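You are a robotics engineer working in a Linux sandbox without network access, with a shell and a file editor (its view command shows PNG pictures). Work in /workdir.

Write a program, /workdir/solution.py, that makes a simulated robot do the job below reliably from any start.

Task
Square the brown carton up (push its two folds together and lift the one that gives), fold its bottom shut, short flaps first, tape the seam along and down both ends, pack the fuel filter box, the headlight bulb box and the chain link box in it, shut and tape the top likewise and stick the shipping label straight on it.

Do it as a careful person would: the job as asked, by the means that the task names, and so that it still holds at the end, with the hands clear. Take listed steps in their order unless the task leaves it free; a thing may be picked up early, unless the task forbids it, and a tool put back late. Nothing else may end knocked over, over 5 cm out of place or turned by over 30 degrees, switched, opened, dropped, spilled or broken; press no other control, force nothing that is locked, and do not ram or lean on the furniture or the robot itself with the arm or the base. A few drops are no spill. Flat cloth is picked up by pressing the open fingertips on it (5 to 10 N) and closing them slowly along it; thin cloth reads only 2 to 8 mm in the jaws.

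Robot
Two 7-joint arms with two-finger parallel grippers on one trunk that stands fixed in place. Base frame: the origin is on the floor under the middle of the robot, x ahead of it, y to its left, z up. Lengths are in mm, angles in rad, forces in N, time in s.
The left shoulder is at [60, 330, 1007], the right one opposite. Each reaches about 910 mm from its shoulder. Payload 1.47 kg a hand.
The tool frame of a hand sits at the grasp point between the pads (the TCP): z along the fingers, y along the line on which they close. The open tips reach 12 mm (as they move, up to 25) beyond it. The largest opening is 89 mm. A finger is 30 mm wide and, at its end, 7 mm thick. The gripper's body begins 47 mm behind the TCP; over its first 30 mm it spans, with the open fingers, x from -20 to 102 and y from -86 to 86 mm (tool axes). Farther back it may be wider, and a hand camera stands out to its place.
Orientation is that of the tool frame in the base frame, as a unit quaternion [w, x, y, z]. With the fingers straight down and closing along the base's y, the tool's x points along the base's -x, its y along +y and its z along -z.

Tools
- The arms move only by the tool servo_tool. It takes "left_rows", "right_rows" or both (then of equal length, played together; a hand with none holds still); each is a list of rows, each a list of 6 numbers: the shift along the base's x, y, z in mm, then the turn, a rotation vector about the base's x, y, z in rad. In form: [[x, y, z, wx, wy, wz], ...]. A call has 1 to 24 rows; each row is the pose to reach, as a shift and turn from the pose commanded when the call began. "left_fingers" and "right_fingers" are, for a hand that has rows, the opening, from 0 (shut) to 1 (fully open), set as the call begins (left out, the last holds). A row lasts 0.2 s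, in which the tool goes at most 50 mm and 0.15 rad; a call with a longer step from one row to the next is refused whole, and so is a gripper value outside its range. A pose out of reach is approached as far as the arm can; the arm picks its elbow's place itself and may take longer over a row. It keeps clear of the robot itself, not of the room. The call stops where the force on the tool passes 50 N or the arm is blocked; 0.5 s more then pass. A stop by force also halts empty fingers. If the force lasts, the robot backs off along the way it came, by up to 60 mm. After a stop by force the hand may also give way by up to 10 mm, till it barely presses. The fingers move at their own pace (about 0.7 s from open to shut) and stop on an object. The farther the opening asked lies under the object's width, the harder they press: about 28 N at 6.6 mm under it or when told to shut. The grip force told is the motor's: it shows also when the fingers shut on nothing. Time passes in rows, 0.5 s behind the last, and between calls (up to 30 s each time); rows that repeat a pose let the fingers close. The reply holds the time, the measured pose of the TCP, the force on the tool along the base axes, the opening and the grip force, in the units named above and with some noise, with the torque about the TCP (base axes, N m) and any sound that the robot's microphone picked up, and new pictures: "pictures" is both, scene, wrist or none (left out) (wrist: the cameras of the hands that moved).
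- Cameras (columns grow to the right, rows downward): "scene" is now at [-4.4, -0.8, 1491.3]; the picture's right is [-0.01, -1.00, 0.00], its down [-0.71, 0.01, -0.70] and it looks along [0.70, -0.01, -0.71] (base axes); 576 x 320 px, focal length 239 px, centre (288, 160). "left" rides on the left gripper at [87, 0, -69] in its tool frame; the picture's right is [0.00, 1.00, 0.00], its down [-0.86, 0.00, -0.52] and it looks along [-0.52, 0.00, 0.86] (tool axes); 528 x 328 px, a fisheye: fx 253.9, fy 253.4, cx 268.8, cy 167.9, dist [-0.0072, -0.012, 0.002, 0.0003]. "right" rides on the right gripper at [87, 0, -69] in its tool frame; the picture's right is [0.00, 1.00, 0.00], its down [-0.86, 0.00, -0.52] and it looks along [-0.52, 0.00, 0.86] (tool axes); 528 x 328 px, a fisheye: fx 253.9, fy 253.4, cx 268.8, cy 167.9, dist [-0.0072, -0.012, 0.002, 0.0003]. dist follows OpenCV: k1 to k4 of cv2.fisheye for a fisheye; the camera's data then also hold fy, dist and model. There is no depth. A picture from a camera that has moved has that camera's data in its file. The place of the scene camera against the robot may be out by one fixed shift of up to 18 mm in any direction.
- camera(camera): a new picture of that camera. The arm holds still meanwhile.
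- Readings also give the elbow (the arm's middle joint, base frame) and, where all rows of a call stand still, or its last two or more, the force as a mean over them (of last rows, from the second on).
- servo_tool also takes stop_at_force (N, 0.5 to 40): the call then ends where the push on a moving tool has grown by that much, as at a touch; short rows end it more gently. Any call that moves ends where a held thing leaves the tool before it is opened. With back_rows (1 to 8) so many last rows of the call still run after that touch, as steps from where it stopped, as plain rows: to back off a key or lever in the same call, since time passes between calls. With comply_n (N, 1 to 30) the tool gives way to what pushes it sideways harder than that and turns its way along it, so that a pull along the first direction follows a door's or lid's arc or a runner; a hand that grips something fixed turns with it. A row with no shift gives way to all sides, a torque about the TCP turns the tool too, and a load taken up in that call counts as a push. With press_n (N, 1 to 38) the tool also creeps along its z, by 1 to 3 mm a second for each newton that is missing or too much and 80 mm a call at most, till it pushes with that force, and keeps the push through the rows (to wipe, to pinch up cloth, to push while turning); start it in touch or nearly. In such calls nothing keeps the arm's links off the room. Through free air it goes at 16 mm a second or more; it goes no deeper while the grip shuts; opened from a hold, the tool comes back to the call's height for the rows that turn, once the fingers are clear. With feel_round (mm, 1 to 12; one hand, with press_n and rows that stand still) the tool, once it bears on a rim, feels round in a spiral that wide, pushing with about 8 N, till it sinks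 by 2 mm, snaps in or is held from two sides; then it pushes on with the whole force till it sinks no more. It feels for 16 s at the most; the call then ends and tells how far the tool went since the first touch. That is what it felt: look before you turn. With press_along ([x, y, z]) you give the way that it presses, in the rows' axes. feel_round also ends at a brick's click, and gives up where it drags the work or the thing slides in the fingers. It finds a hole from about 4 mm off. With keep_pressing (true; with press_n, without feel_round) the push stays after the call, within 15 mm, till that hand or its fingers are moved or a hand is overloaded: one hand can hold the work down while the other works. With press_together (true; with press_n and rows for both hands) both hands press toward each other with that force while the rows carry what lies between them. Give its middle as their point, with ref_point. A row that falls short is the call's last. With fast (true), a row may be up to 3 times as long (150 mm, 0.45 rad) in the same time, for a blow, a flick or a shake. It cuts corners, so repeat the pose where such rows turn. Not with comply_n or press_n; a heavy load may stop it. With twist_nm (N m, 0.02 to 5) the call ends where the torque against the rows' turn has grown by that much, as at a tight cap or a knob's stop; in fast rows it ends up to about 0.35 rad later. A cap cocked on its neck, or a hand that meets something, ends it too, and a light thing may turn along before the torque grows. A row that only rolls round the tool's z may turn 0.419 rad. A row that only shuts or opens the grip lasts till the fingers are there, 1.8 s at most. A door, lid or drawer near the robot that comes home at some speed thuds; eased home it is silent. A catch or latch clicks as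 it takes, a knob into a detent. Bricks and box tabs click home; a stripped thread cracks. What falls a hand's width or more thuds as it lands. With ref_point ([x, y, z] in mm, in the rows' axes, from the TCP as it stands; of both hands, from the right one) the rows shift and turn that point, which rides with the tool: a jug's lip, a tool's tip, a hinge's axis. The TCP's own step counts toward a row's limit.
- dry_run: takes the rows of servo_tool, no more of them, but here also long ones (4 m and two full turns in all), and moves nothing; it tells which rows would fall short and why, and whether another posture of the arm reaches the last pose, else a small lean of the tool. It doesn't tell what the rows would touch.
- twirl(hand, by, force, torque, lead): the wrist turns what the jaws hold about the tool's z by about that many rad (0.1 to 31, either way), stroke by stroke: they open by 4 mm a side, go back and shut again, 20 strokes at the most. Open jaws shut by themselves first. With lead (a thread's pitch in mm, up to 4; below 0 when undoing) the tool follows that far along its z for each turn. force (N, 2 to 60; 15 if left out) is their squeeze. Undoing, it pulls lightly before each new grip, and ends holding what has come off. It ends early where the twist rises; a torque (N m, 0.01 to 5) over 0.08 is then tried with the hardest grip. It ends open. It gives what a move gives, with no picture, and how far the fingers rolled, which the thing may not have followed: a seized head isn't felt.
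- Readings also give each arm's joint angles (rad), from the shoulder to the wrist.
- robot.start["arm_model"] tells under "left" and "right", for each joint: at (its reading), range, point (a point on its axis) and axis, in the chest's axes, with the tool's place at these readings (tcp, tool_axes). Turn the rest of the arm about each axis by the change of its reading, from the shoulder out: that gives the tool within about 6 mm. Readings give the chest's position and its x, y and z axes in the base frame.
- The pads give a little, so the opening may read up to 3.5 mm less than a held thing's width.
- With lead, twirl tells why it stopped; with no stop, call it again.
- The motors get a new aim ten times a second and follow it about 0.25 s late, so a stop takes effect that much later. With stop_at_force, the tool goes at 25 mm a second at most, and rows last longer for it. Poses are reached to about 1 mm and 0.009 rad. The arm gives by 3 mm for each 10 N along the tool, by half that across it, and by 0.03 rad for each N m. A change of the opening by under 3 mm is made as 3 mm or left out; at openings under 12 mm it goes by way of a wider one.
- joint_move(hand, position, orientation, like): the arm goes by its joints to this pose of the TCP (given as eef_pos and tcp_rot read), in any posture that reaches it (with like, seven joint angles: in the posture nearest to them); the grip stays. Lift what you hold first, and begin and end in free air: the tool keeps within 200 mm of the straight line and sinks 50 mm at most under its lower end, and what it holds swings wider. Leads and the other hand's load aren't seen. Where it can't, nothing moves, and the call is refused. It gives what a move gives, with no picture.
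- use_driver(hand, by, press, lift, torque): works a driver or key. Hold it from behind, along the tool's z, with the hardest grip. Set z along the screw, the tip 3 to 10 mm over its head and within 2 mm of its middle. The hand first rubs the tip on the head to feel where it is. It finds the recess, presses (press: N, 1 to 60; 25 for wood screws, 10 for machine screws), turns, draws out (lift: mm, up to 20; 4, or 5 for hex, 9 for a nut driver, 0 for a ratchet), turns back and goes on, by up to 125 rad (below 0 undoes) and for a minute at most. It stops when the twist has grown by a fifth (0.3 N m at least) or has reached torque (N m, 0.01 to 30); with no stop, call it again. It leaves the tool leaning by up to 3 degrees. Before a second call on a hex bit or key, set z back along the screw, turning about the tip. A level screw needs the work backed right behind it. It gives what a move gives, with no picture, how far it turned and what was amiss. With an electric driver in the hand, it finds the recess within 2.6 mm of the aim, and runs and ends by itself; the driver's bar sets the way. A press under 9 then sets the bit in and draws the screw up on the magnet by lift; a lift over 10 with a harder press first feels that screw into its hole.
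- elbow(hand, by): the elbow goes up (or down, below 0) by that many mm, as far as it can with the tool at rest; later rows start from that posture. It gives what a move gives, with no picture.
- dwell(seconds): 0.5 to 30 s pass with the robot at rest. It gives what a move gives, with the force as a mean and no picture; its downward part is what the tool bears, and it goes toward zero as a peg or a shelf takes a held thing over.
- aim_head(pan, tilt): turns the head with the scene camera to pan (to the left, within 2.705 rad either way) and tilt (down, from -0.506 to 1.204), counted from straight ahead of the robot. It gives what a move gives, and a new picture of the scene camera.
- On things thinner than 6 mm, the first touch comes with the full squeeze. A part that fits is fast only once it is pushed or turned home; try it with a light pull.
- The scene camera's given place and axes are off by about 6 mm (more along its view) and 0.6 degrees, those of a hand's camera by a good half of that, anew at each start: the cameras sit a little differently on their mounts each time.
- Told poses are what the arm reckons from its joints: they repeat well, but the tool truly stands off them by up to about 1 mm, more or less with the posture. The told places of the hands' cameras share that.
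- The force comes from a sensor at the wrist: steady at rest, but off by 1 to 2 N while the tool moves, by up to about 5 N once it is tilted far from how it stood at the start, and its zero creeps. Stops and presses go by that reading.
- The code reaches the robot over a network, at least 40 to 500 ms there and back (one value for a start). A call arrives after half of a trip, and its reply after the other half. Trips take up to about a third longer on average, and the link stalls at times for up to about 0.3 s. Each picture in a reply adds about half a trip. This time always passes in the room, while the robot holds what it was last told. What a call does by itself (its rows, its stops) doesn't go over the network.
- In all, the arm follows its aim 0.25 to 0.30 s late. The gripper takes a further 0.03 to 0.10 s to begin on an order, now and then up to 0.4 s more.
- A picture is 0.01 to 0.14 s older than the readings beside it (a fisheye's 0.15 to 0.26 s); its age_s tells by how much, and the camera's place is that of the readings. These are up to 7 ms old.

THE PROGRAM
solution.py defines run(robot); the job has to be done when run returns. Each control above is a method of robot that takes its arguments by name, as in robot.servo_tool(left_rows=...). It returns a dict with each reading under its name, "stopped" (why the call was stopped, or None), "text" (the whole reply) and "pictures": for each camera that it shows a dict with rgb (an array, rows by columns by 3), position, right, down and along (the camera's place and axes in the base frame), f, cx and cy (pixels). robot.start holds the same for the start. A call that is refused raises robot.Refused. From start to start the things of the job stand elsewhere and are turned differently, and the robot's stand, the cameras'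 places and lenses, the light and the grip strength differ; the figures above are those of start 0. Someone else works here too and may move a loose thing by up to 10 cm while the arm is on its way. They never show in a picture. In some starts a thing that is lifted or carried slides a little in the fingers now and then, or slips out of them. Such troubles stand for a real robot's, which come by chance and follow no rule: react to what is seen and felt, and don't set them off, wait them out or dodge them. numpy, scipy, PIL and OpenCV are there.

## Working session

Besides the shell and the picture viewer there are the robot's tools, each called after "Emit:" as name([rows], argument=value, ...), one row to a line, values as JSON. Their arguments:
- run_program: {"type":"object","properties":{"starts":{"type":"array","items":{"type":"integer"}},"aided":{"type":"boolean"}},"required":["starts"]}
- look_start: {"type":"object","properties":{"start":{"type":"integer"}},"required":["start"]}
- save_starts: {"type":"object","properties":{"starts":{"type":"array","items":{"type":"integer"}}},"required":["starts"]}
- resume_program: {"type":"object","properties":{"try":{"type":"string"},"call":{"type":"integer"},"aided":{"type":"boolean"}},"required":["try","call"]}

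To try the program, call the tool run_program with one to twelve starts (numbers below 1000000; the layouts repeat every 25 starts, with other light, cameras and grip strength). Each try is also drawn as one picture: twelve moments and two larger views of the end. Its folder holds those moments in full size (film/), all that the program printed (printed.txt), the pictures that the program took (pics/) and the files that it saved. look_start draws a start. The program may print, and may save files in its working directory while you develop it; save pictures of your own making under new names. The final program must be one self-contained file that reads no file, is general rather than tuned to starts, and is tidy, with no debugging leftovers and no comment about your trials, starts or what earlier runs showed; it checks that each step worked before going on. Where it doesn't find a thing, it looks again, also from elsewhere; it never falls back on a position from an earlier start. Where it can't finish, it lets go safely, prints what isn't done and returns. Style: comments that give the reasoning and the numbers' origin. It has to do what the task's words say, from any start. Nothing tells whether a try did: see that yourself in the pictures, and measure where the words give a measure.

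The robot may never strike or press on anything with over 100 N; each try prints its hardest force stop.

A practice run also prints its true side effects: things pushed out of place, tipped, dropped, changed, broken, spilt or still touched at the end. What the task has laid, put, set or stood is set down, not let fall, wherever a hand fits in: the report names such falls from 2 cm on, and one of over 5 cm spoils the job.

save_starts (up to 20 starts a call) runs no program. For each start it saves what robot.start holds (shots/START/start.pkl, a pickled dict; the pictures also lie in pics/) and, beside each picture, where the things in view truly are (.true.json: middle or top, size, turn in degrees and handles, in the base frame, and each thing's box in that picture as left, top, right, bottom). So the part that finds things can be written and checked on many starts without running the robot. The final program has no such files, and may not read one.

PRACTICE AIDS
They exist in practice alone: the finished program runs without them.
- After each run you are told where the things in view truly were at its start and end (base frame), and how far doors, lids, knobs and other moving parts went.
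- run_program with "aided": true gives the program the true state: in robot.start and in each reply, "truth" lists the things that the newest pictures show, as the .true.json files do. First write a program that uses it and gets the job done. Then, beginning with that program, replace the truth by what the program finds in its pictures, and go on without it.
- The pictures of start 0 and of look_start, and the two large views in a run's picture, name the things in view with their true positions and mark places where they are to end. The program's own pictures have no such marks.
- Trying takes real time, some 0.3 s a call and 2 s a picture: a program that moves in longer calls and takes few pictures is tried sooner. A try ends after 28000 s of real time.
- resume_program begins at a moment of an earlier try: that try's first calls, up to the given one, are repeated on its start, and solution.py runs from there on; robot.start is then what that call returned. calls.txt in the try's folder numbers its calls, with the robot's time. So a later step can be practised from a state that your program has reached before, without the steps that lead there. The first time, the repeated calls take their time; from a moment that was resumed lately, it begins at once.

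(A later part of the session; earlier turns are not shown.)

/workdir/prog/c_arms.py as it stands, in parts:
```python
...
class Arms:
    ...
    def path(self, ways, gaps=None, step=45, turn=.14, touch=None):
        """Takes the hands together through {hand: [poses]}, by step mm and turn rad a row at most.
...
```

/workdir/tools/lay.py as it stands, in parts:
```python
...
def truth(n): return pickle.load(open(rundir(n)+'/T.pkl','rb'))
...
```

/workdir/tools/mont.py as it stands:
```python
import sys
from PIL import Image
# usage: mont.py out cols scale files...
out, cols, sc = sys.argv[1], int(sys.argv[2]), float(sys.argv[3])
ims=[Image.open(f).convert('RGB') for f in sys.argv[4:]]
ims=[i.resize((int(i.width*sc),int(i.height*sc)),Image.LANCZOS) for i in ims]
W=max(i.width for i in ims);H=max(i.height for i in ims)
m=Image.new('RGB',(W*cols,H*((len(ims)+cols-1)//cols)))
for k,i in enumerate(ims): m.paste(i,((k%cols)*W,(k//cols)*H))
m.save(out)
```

```bash
cd /workdir && for f in e7 e8 e21 e9 e22; do echo "#### $f"; cat src/$f.py; done
```

```text
#### e7
def run(robot):
    b = Bot(robot)
    b.move(R_, V(480, -440, 920), gap=25)
    c = V(*b.T()['brown carton']['centre']); c[2] = 800
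    RL = ori(-90, 14, -90); RR = ori(90, 15, 90)
    tipL = V(0, 7, 24.6); tipR = V(0, 12.5, 25.3)
    b.move(L, *at(c + V(0, 112, 100), RL, tipL), gap=0)
    b.move(L, *at(c + V(0, 112, 10), RL, tipL), step=20)
    b.shift(L, [0, 0, -12], step=2, stop_at_force=2)
    b.move(R_, *at(c + V(0, -305, 10), RR, tipR), step=20)
    b.shift(R_, [0, 0, -12], step=2, stop_at_force=2)
    def tips(tag):
        pL = b.pose(L)[0] + b.pose(L)[1] @ tipL; pR = b.pose(R_)[0] + b.pose(R_)[1] @ tipR; T = b.T(); C = T.get('brown carton')
        b.log(b.n, tag, pL, b.force(L), pR, b.force(R_), T['left wall']['now'], C and (C['centre'], C['tilt']))
    tips('table')
    b.shift(R_, [0, 0, 7.5]); tips('up')
    b.shift(R_, [0, 70, 0], step=4, stop_at_force=5); tips('touch')
    for i in range(3): b.shift(R_, [0, 5, 0]); tips('push')
    for i in range(3): b.shift(R_, [0, 1, 4]); tips('lift')
    for i in range(3):
        if b.T()['left wall']['now'] < 3: b.shift(R_, [0, 4, 0]); tips('push')
    if b.T()['left wall']['now'] < 3: return
    H = V(c[0], c[1] + 112 - 210, 803.5)
    def fold(a, squeeze):
        r = 150 - squeeze
        return at(H + V(0, -r * cosd(a), r * sind(a)), ori(90, np.interp(a, [60, 100], [15, 6]), 90), tipR)
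    for a, sq in ((12, 12), (20, 8), (30, 6)):
        b.move(R_, *fold(a, sq), step=8); tips('a%d' % a)
    for a in (45, 60, 75, 85):
        b.path({R_: [fold(a - 7, 5), fold(a, 5)], L: [at(c + V(0, 112, 4 + (x - 30) * .2), ori(-90, 15 + (x - 30) * .5, -90), tipL) for x in (a - 7, a)]}, step=10); tips('a%d' % a)
    b.shift(L, [0, 60, 200]); tips('Loff')
    for a in (95, 105, 115, 125, 135, 145, 130, 115, 105, 95, 90):
        b.move(R_, *fold(a, 4), step=8); tips('a%d' % a)
    b.shift(R_, [0, -20, 40], step=8); tips('back')
    b.snap('scene', 's3')
#### e8
def run(robot):
    b = Bot(robot)
    c = V(488.5, -190, 878.5); az = -1
    def both(lst, **kw): b.path({h: [clamp_pose(cc, a, h, lean, half) for cc, a, lean, half in lst] for h in (L, R_)}, **kw)
    both([(c + V(0, 0, 120), az, -30, 135)], fingers={L: 0, R_: 0})
    both([(c, az, -45, 130)]); b.log(b.q(L), b.q(R_))
    both([(c, az, -45, 102)], step=5); b.st('sq')
    both([(c + V(0, 0, 30), az, -45, 102)], step=10); b.st('lift')
    c2 = V(490, -190, 923)
    both([(c2 + V(0, 0, z), 0, a, 102) for a, z in ((-30, 10), (-15, 30), (0, 40), (15, 40), (30, 35), (45, 10))], step=15, turn=0.09); b.st('turned'); b.log(b.q(L), b.q(R_), cart(b))
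    both([(c2 + V(0, 0, -6), 0, 45, 102)], step=1.5, stop_at_force=1.5); b.st('set'); b.log(cart(b))
    b.snap('scene', 'a')
    b.path({L: [(b.cmd[L][0] + V(0, 30, 0), None)], R_: [(b.cmd[R_][0] + V(0, -30, 0), None)]}, step=6); b.st('rel')
    both([(c2 + V(0, 0, 160), 0, 0, 150)]); b.log(cart(b))
    b.snap('scene', 'b')
    for n, t in b.T().items():
        if 'flap' in n: b.log(n, t['centre'], t['pivot'], t['now'])
#### e21
def run(robot):
    b = Bot(robot)
    def lab(tag):
        l = b.T().get('shipping label'); b.log(b.n, tag, l and (l['centre'], l['yaw'], l['tilt'], l['foot_top_z']), b.last.pop('heard', ''), b.force(L), b.force(R_), b.T().get('brown carton', {}).get('centre'), b.q(L), b.q(R_))
    b.shift(R_, [0, -30, 60])
    c = V(495, -188, 924); az = 1
    def both(lst, **kw): b.path({h: [clamp_pose(cc, a, h, lean, half) for cc, a, lean, half in lst] for h in (L, R_)}, **kw)
    b.jmove(L, *clamp_pose(c + 100 * UP, az, L, -30, 140))
    both([(c + V(0, 0, 100), az, -30, 140)], fingers={L: 0, R_: 0}); b.snap('scene', 'a')
    both([(c, az, -45, 130)])
    both([(c, az, -45, 101)], step=5); lab('sq')
    both([(c + V(0, 0, 20), az, -45, 101)], step=5)
    c = V(495, -260, 924)
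    both([(c + V(0, 0, z), 0, a, 101) for a, z in ((-45, 20), (-30, 35), (-15, 40), (0, 40), (15, 30), (30, 10), (45, -35), (45, -45))], step=15, turn=0.09); lab('turned')
    c = V(495, -260, 878.5)
    both([(c, 0, 45, 130)], step=6); lab('rel')
    both([(c, 0, a, 130) for a in (30, 0, -30, -45)]); both([(c, 0, -45, 101)], step=5); lab('sq')
    both([(c + V(0, 0, z), 0, a, 101) for a, z in ((-45, 15), (-30, 30), (-15, 35), (0, 35), (15, 30), (30, 25), (45, 40))], step=15, turn=0.09); lab('turned')
    b.upd(robot.dwell(seconds=3)); lab('hang')
    both([(c + V(0, 0, -27), 0, 45, 101)], step=6); lab('set')
    both([(c + V(0, 0, -27), 0, 45, 130)], step=6); lab('rel')
    both([(c + V(0, 0, 200), 0, 0, 150)]); b.snap('scene', 'b'); b.st(); b.snap(L, 'c')
#### e9
def run(robot):
    b = Bot(robot)
    c = V(492, -190.5, 924); e = V(0, 1, 0)
    def sf(phis, **kw):
        b.path({h: [flap_pose(c + s * 106.7 * e + 44 * UP, -s * e, p, 35, 68) for p in phis] for h, s in ((L, 1), (R_, -1))}, **kw)
    sf([-20])
    cur = -20
    for top in (20, 60, 90, 120, 140):
        sf(np.arange(cur + 10, top + 1, 10)); b.st('fold %d' % top)
        if top == 140: b.snap('scene', 'a')
        cur = max(-10, top - 70)
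        sf(np.arange(top - 10, cur - 1, -10)); b.st('rel')
    b.upd(robot.dwell(seconds=20)); b.st('wait')
    b.snap('scene', 'b')
#### e22
def run(robot):
    b = Bot(robot)
    c = V(492, -190.5, 924); az = -2; M = Rz(az)
    b.path({h: [(b.cmd[h][0] + V(0, 0, 90), None)] for h in (L, R_)})
    RL = ori(az - 90, 38, -90); RR = ori(az, 10)
    def far(phi, dz): return at(c + M @ V(76.7 - 76 * sind(phi), 65, 48 + 76 * cosd(phi) + 3.5 * sind(phi) + dz), RL, [0, -7, 24.6])
    def hold(z): return at(c + M @ V(-12, 0, z), RR, [-15, 0, 12.5])
    b.path({L: [far(0, 50)], R_: [hold(150)]}, {L: 0, R_: 89}); b.st('ready'); b.log(b.q(L), b.q(R_))
    b.move(R_, *hold(85)); b.move(R_, *hold(42), step=8); b.st('hold')
    b.move(L, *far(0, 8)); b.snap('scene', 'a'); b.st('above')
    b.move(L, *far(0, -12), step=4); b.st('press')
    for phi, dz in ((5, -12), (10, -12), (15, -11), (22, -10), (30, -8), (38, -6), (45, -5)):
        b.move(L, *far(phi, dz), step=4); b.st('far %d' % phi)
    b.snap(L, 'b')
    b.move(R_, b.cmd[R_][0] - 100 * RR[:, 2] + V(20, 0, 0), step=15); b.st('off')
    for phi, dz in ((60, -4), (75, -4), (90, -10)):
        b.move(L, *far(phi, dz), step=6); b.st('far %d' % phi)
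    b.snap('scene', 'c'); b.st()
```

```bash
cd /workdir && for f in e13 e14 e16 e17 e18 e19 e20 e23; do echo "#### $f"; cat src/$f.py; done; cat tools/last.sh tools/vis.py tools/lay.py
```

```text
#### e13
def run(robot):
    b = Bot(robot)
    c = V(491, -191, 924); t = V(0, 1, 0)
    b.path({h: [(b.cmd[h][0] + V(0, 0, 60), None)] for h in (L, R_)})
    b.shift(R_, [0, -150, 0])
    d = V(cosd(10), sind(10), 0); h = V(470, -609, 829) + 35 * d
    R = ori(10, 45)
    b.move(R_, h + V(0, 0, 200), R, gap=60)
    b.move(R_, h + V(0, 0, 40), R)
    b.move(R_, h + V(0, 0, 4), R, step=10); b.st('at')
    b.grip(R_, 0); b.log(b.gap(R_), b.last['right_gripper_force']); b.snap(R_, 'g3')
    b.shift(R_, [0, 0, 100], step=10); b.log(b.force(R_), b.last['right_ft_torque'], b.T()['red tape gun'])
    b.shift(R_, [-50, 0, 220], step=30)
    b.move(R_, *gun_pose(c - 200 * t + V(0, 0, 10), t, 105), step=25, turn=0.1); b.log(b.q(R_)); b.st('gun')
    RL = ori(-90, 45); hold = at(c + V(0, 70, 51.5), RL, [-15, 0, 24.5])
    b.path({L: [up(hold, 70)]}, {L: 44})
    b.path({L: [up(hold, 20)]}, step=10); b.st('hold')
    b.path({L: [up(hold, -6)]}, step=6); b.st('hold')
    b.snap(L, 'a'); b.snap('scene', 'b'); b.st('hold')
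#### e14
def run(robot):
    b = Bot(robot)
    c = V(491, -191, 924); t = V(0, 1, 0); s = V(1, 0, 0)
    b.shift(L, [0, 0, -9]); b.st('hold')
    F0 = b.force(R_)
    def g(tag, rep=None):
        p, R = b.pose(R_); F = b.force(R_) - F0; r = p + R @ ori(0, 45).T @ V(202.5, -26.5, -1) - c
        b.log(b.n, tag, 'roller', r, 'F', F, 'M %.2f' % (b.torque(R_) @ s), 'L', b.force(L), b.q(R_), [l for l in b.last['text'].split('\n') if 'sound' in l or 'heard' in l])
    def go(ss, z, a, **kw): b.move(R_, *gun_pose(c + ss * t + z * UP, t, a), **kw)
    go(-135, 0, 100); F0 = b.force(R_); g('near')
    go(-110, 0, 100, step=2, stop_at_force=2); g('touch')
    go(-115, 0, 100, step=2); g('press'); b.st()
    go(-115, 25, 100, step=6); g('up')
    go(-115, 50, 100, step=6); g('up')
    for a in (30, 60, 90):
        go(-108.5 - 7 * cosd(a), 51.5 + 9 * sind(a), 100 - a / 6, step=4); g('corner')
    b.snap(L, 'a')
    for ss in (-90, -60, -30):
        go(ss, 60.5, 85, step=6); g('top')
    b.snap(L, 'b'); b.snap('scene', 'c'); b.st()
    b.log(b.last['text'])
#### e16
def run(robot):
    b = Bot(robot)
    c = V(494, -188, 924); t = V(0, 1, 0); s = V(1, 0, 0)
    def F0(a): return V(-0.9, -0.9, -3) + V(0.3, 1.2, 0.5) * (100 - a) / 60
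    def go(ss, z, a, **kw):
        rep = b.move(R_, *gun_pose(c + ss * t + (z + 3) * UP, t, a), **kw)
        p, R = b.pose(R_); F = b.force(R_) - F0(a); G = R @ ori(0, 45).T; r = p + G @ V(202, -33, -3.5) - c; T = b.T(); C = T.get('brown carton'); g = T.get('red tape gun')
        b.log(b.n, 'cmd %.1f %.1f %d' % (ss, z, a), 'roller', r, 'F', F, 'M %.2f' % (b.torque(R_) @ s), rep.get('heard'), C and C['centre'])
        return F
    b.shift(L, [0, 10, 30], step=10); b.shift(L, [-70, 0, 0])
    RL = ori(-45, 65); hold = at(c + V(-55, 10, 51.5), RL, [-15, 0, 24.5])
    b.path({L: [up(hold, 25)]}, {L: 0}); b.path({L: [up(hold, -9)]}, step=5)
    dz = 0
    for ss, a in ((10, 78), (50, 60), (85, 40), (104, 40)):
        F = go(ss, 63 + dz, a, step=6); dz += (F[2] - 4.5) * (0.25 + 1.0 * cosd(a) ** 2)
    for a in (0, 15, 30, 45, 60, 75, 90):
        F = go(108.5 + (11.5 + dz) * sind(a), 51.5 + (11.5 + dz) * cosd(a), 40, step=4); dz += (F[1] * sind(a) + F[2] * cosd(a) - 4) * 0.5
    for z in (46, 40, 32, 22, 12, 2, -8, -18, -28, -38):
        F = go(120 + dz, z, 40, step=4); dz += (F[1] - 4) * 0.8
    go(140, -10, 40, step=6); go(180, 20, 50, step=6); go(200, 60, 60, step=6); go(100, 160, 70); go(-200, 160, 90)
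    b.shift(L, [0, 0, 50]); b.move(L, V(440, 60, 1000), ori(-80, 75)); b.snap(L, 'd')
#### e17
def run(robot):
    b = Bot(robot)
    c = V(494, -188, 924); t = V(0, 1, 0); s = V(1, 0, 0)
    b.cmd[R_] = gun_pose(c + 114.6 * t + 5 * UP, t, 40)
    def F0(a): return V(-0.9, -0.9, -3) + V(0.3, 1.2, 0.5) * (100 - a) / 60
    def go(ss, z, a, **kw):
        rep = b.move(R_, *gun_pose(c + ss * t + (z + 3) * UP, t, a), **kw)
        p, R = b.pose(R_); F = b.force(R_) - F0(a); G = R @ ori(0, 45).T; r = p + G @ V(202, -33, -3.5) - c; T = b.T(); C = T.get('brown carton'); g = T.get('red tape gun')
        b.log(b.n, 'cmd %.1f %.1f %d' % (ss, z, a), 'roller', r, 'F', F, 'M %.2f' % (b.torque(R_) @ s), rep.get('heard'), C and C['centre'])
        return F
    for a in (44, 48, 52, 56, 60, 65, 70, 75, 80): go(114.6 + max(0, a - 56) * .8, 0, a)
    go(140, 0, 70, step=6); go(180, 20, 70, step=6); go(200, 60, 70, step=6)
#### e18
def run(robot):
    b = Bot(robot)
    d = V(cosd(10), sind(10), 0); h = V(470, -609, 829) + 35 * d
    R = ori(10, 45)
    b.move(R_, h + V(-50, 0, 320), R, step=25, turn=0.1)
    b.move(R_, h + V(0, 0, 25), R); b.log(b.force(R_), b.torque(R_))
    b.move(R_, h + V(0, 0, 0), R, step=3, stop_at_force=3); b.log(b.pose(R_)[0], b.force(R_), b.torque(R_))
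    b.grip(R_, 60); b.shift(R_, [0, 0, 300])
    RR = ori(75, 65)
    b.move(R_, V(560, -130, 1040), RR, gap=89)
    RR = ori(85, 70)
    b.move(R_, V(600, -100, 1020), RR); b.snap(R_, 'a')
    RL = ori(0, 75, 90)
    e = V(565, 40, 875)
    b.jmove(L, *at(e + V(-40, 0, 100), RL, [0, 0, 25])); b.log(b.q(L))
    b.move(L, *at(e + V(-20, 0, 3), RL, [0, 0, 25]), gap=24, step=15); b.st(); b.snap(L, 'b')
    b.move(L, *at(e + V(18, 0, -2), RL, [0, 0, 25]), step=8); b.st()
    lab = lambda: b.log(b.T().get('shipping label'), b.last.get('heard'), b.gap(L), b.force(L))
    b.snap(R_, 'c'); lab()
    b.grip(L, 0); lab()
    b.shift(L, [0, 0, 15], step=3); lab(); b.snap(R_, 'd')
    b.shift(L, [0, 0, 40], step=5); lab(); b.snap(R_, 'e'); b.snap(L, 'f')
#### e19
def run(robot):
    b = Bot(robot)
    top = V(495, -188, 975.5)
    def lab(tag):
        l = b.T().get('shipping label'); b.log(b.n, tag, l and (l['centre'], l['yaw'], l['tilt'], l['foot_top_z']), b.last.get('heard'), b.gap(L), b.force(L), b.force(R_), b.T().get('brown carton', {}).get('centre'))
    b.move(R_, V(430, -330, 1080), ori(60, 65), gap=0)
    b.shift(L, [0, 0, 160], step=20)
    RL = ori(-90, 70, 90)
    P = lambda s, z: at(top + V(0, s, z), RL, [0, 0, 25])
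    b.move(L, *P(39, 90), step=25, turn=0.1); b.log(b.q(L)); b.snap(R_, 'a'); lab('above')
    for z in (60, 50, 40, 30, 20, 12):
        b.move(L, *P(39, z), step=4); lab('z%d' % z)
    b.snap(R_, 'b'); b.snap(L, 'b2')
    b.move(L, *P(39, 70), step=4); lab('up'); b.snap(R_, 'c')
    b.move(L, *P(39, 14), step=4); lab('down')
    b.move(L, *P(39, 18), gap=13); lab('open'); b.snap(R_, 'd')
    b.move(L, *P(75, 20), step=4); lab('back'); b.snap(R_, 'e')
#### e20
def run(robot):
    b = Bot(robot)
    top = V(495, -188, 975.5)
    def lab(tag):
        l = b.T().get('shipping label'); b.log(b.n, tag, l and (l['centre'], l['yaw'], l['tilt'], l['foot_top_z']), b.last.pop('heard', ''), b.gap(L), b.force(L), b.force(R_), b.T().get('brown carton', {}).get('centre'))
    RL = ori(-90, 70, 90); RR = ori(90, 35)
    P = lambda s, z: at(top + V(0, s, z), RL, [0, 0, 25])
    Q = lambda s, z, x=0: at(top + V(x, s, z), RR, [-15, 0, 25])
    b.move(R_, *Q(-30, 20), gap=30); b.move(R_, *Q(-30, -7), step=4); lab('press')
    b.move(L, *P(39, 18), gap=13); lab('open')
    for s in (44, 50, 56, 62, 75):
        b.move(L, *P(s, 18), step=4); lab('back')
    b.move(L, *P(130, 60), step=20); lab('back'); b.snap(L, 'f')
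    b.move(R_, *Q(-30, 10), step=4); lab('off')
    b.move(R_, *Q(-100, 50)); b.snap(R_, 'e')
    for s in (-50, -25, 0, 25, 50):
        b.move(R_, *Q(s, 10)); b.move(R_, *Q(s, -6), step=4); lab('press'); b.move(R_, *Q(s, 10))
    b.snap(L, 'g')
    b.move(R_, *Q(-100, 50)); b.snap(R_, 'e')
#### e23
SH = {L: V(60, 330, 1007), R_: V(60, -330, 1007)}
AIM = unit([-sind(19), 0, cosd(19)])
def view(h, target, dist, az=None):
    d = target - SH[h]; r = norm(d[:2])
    if az is None: az = math.degrees(math.atan2(d[1], d[0]))
    R = ori(az, float(np.interp(r, [600, 850], [19, 45])))
    return target - R @ AIM * dist - R @ CAM_P, R
def run(robot):
    b = Bot(robot)
    T = {}
    b.jmove(L, *view(L, V(610, 110, 800), 480, 0)); b.jmove(R_, *view(R_, V(610, -380, 800), 480, 0))
    b.log(b.q(L), b.q(R_))
    for h in (L, R_):
        b.snap(h, 'survey_' + h); T.update(b.T())
    for n in ('fuel filter box', 'headlight bulb box', 'chain link box', 'shipping label'):
        if n not in T: b.log('missing', n); continue
        b.move(L, *view(L, V(*T[n]['centre']), 240)); b.snap(L, n.split()[0]); T.update(b.T())
    c = (V(*T['brown carton']['centre']) + V(*T['back wall']['centre'])) / 2
    b.move(L, *view(L, V(610, 110, 800), 480, 0))
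    b.move(R_, *view(R_, c, 360, 0)); b.snap(R_, 'flat'); T.update(b.T())
    b.move(R_, *view(R_, V(*T['red tape gun']['centre']) if 'red tape gun' in T else V(560, -600, 830), 340, 0)); b.snap(R_, 'gun'); T.update(b.T())
    pickle.dump(T, open('T.pkl', 'wb'))


#!/bin/bash
# usage: last.sh npics cols scale
d=$(ls -d /workdir/runs/* | sort -V | tail -1); echo $d; cat $d/log.txt; tail -1 $d/calls.txt
[ -n "$1" ] && python3 /workdir/tools/mont.py /workdir/tmp/m.png ${2:-2} ${3:-1} $(ls $d/pics/*.png | sort -V | tail -$1)
date +%T
import pickle, numpy as np, cv2, glob, sys
from PIL import Image
sys.path.insert(0,'/workdir/src')
from base0 import *
def lastrun(): return sorted(glob.glob('/workdir/runs/*'))[-1]
def ld(n, run=None): return pickle.load(open(f'{run or lastrun()}/{n}.pkl','rb'))
def proj(pic,P):
    d=np.asarray(P,float)-pic['position']; x=d@pic['right'];y=d@pic['down'];z=d@pic['along']
    if 'dist' not in pic: return np.stack([pic['cx']+pic['f']*x/z,pic['cy']+pic['f']*y/z],-1)
    r=np.hypot(x,y)+1e-9;t=np.arctan2(r,z);k=pic['dist'];td=t*(1+k[0]*t**2+k[1]*t**4+k[2]*t**6+k[3]*t**8)
    return np.stack([pic['cx']+pic['f']*td*x/r,pic['cy']+pic['fy']*td*y/r],-1)
def ortho(pic,o,u,v,ur,vr,s,grid=0):
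    """image: columns along u, rows along -v"""
    a=np.arange(ur[0],ur[1],1/s);b=np.arange(vr[1],vr[0],-1/s)
    P=np.asarray(o,float)+a[None,:,None]*np.asarray(u,float)+b[:,None,None]*np.asarray(v,float)
    m=proj(pic,P).astype(np.float32)
    im=cv2.remap(pic['rgb'],m[...,0]-.5,m[...,1]-.5,cv2.INTER_CUBIC)
    if grid:
        for x in range(int(np.ceil(ur[0]/grid))*grid,ur[1],grid):
            cv2.putText(im,str(x),(int((x-ur[0])*s)-8,12),0,0.4,(0,255,255))
            for y in range(int(np.ceil(vr[0]/grid))*grid,vr[1],grid): cv2.circle(im,(int((x-ur[0])*s),int((vr[1]-y)*s)),1,(0,255,255),-1)
        for y in range(int(np.ceil(vr[0]/grid))*grid,vr[1],grid): cv2.putText(im,str(y),(2,int((vr[1]-y)*s)+4),0,0.4,(0,255,255))
    return im
def save(im,n='m'): Image.fromarray(im).save(f'/workdir/tmp/{n}.png')
import sys; sys.path.insert(0,'/workdir/tools')
from vis import *
def rundir(n): return glob.glob(f'/workdir/runs/03[678]_start{n+25}')[0]
def truth(n): return pickle.load(open(rundir(n)+'/T.pkl','rb'))
if __name__=='__main__':
    ims=[]
    for n in range(25):
        a=ortho(ld('survey_left',rundir(n))[0],(0,0,800),(0,-1,0),(1,0,0),(-520,130),(300,920),0.28)
        b=ortho(ld('survey_right',rundir(n))[0],(0,0,800),(0,-1,0),(1,0,0),(130,850),(300,920),0.28)
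        im=np.hstack([a,b]); cv2.putText(im,str(n),(2,14),0,0.5,(0,255,255)); im[:, -2:]=255; im[-2:]=255; ims.append(im)
    save(np.vstack([np.hstack(ims[i:i+5]) for i in range(0,25,5)]))
```

```bash
cd /workdir && python3 tools/lay.py && python3 - <<'E'
import sys; sys.path.insert(0,'tools')
from lay import *
T=truth(2)
for k,v in T.items(): print(k, {a:b for a,b in v.items() if a not in('name','box','picture','boxes')})
E
```

```text
fuel filter box {'centre': [477.0, 179.0, 822.0], 'size': [100.0, 50.0, 45.0], 'yaw': -147.0, 'tilt': 0, 'foot_top_z': [800.0, 845.0]}
inside {'top': [508.0, -185.0, 878.0], 'size': [198.0, 138.0], 'yaw': -90.0}
headlight bulb box {'centre': [433.0, 63.0, 820.0], 'size': [85.0, 45.0, 40.0], 'yaw': -59.0, 'tilt': 0, 'foot_top_z': [800.0, 840.0]}
chain link box {'centre': [627.0, 164.0, 814.0], 'size': [65.0, 40.0, 28.0], 'yaw': -51.0, 'tilt': 0, 'foot_top_z': [800.0, 828.0]}
shipping label {'centre': [622.0, 40.0, 875.0], 'size': [76.0, 114.0, 0.0], 'yaw': -90.0, 'tilt': 0, 'foot_top_z': [874.0, 876.0]}
label stand {'centre': [640.0, 40.0, 837.0], 'size': [110.0, 110.0, 75.0], 'yaw': -90.0, 'tilt': 0, 'foot_top_z': [800.0, 875.0]}
back wall {'centre': [550.0, -335.0, 811.0], 'moves': 'turns', 'axis': [-1.0, 0.0, 0.0], 'pivot': [550.0, -440.0, 809.0], 'now': 178.0, 'shut_open': [90.0, 0.0]}
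back bottom flap {'centre': [464.0, -335.0, 811.0], 'handles': [[434.0, -369.0, 811.0]], 'moves': 'turns', 'axis': [0.0, -1.0, 0.0], 'pivot': [502.0, -335.0, 811.0], 'now': 0.0, 'shut_open': [90.0, 0.0]}
back top flap {'centre': [636.0, -335.0, 811.0], 'handles': [[666.0, -335.0, 811.0]], 'moves': 'turns', 'axis': [0.0, 1.0, 0.0], 'pivot': [598.0, -335.0, 811.0], 'now': 0.0, 'shut_open': [90.0, 0.0]}
red tape gun {'centre': [559.0, -576.0, 829.0], 'size': [307.0, 125.0, 58.0], 'yaw': 10.0, 'tilt': 0, 'foot_top_z': [800.0, 858.0], 'handles': [[470.0, -609.0, 829.0]]}
front bottom flap {'centre': [464.0, -185.0, 802.0], 'handles': [[434.0, -151.0, 802.0]], 'moves': 'turns', 'axis': [0.0, 1.0, 0.0], 'pivot': [502.0, -185.0, 802.0], 'now': 0.0, 'shut_open': [90.0, 0.0]}
front top flap {'centre': [636.0, -185.0, 802.0], 'handles': [[666.0, -185.0, 802.0]], 'moves': 'turns', 'axis': [0.0, -1.0, 0.0], 'pivot': [598.0, -185.0, 802.0], 'now': 0.0, 'shut_open': [90.0, 0.0]}
left wall {'centre': [550.0, -155.0, 808.0], 'moves': 'turns', 'axis': [-1.0, 0.0, 0.0], 'pivot': [550.0, -230.0, 809.0], 'now': 2.0, 'shut_open': [90.0, 0.0]}
left bottom flap {'centre': [468.0, -155.0, 808.0], 'handles': [[438.0, -179.0, 809.0]], 'moves': 'turns', 'axis': [0.0, -1.0, 0.03], 'pivot': [506.0, -155.0, 808.0], 'now': 0.0, 'shut_open': [90.0, 0.0]}
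left top flap {'centre': [632.0, -155.0, 808.0], 'handles': [[662.0, -155.0, 808.0]], 'moves': 'turns', 'axis': [0.0, 1.0, -0.03], 'pivot': [594.0, -155.0, 808.0], 'now': 0.0, 'shut_open': [90.0, 0.0]}
brown carton {'centre': [550.0, -185.0, 802.0], 'size': [210.0, 96.0, 4.0], 'yaw': -90.0, 'tilt': 0, 'foot_top_z': [800.0, 803.0]}
right wall {'centre': [550.0, -365.0, 804.0], 'moves': 'turns', 'axis': [-1.0, 0.0, 0.0], 'pivot': [550.0, -290.0, 803.0], 'now': 2.0, 'shut_open': [90.0, 0.0]}
right top flap {'centre': [632.0, -365.0, 804.0], 'handles': [[662.0, -365.0, 804.0]], 'moves': 'turns', 'axis': [0.0, -1.0, 0.03], 'pivot': [594.0, -365.0, 804.0], 'now': -0.0, 'shut_open': [90.0, 0.0]}
carton leaflet {'centre': [869.0, -560.0, 924.0], 'size': [360.0, 183.0, 248.0], 'yaw': -90.0, 'tilt': 0, 'foot_top_z': [800.0, 1048.0]}
```

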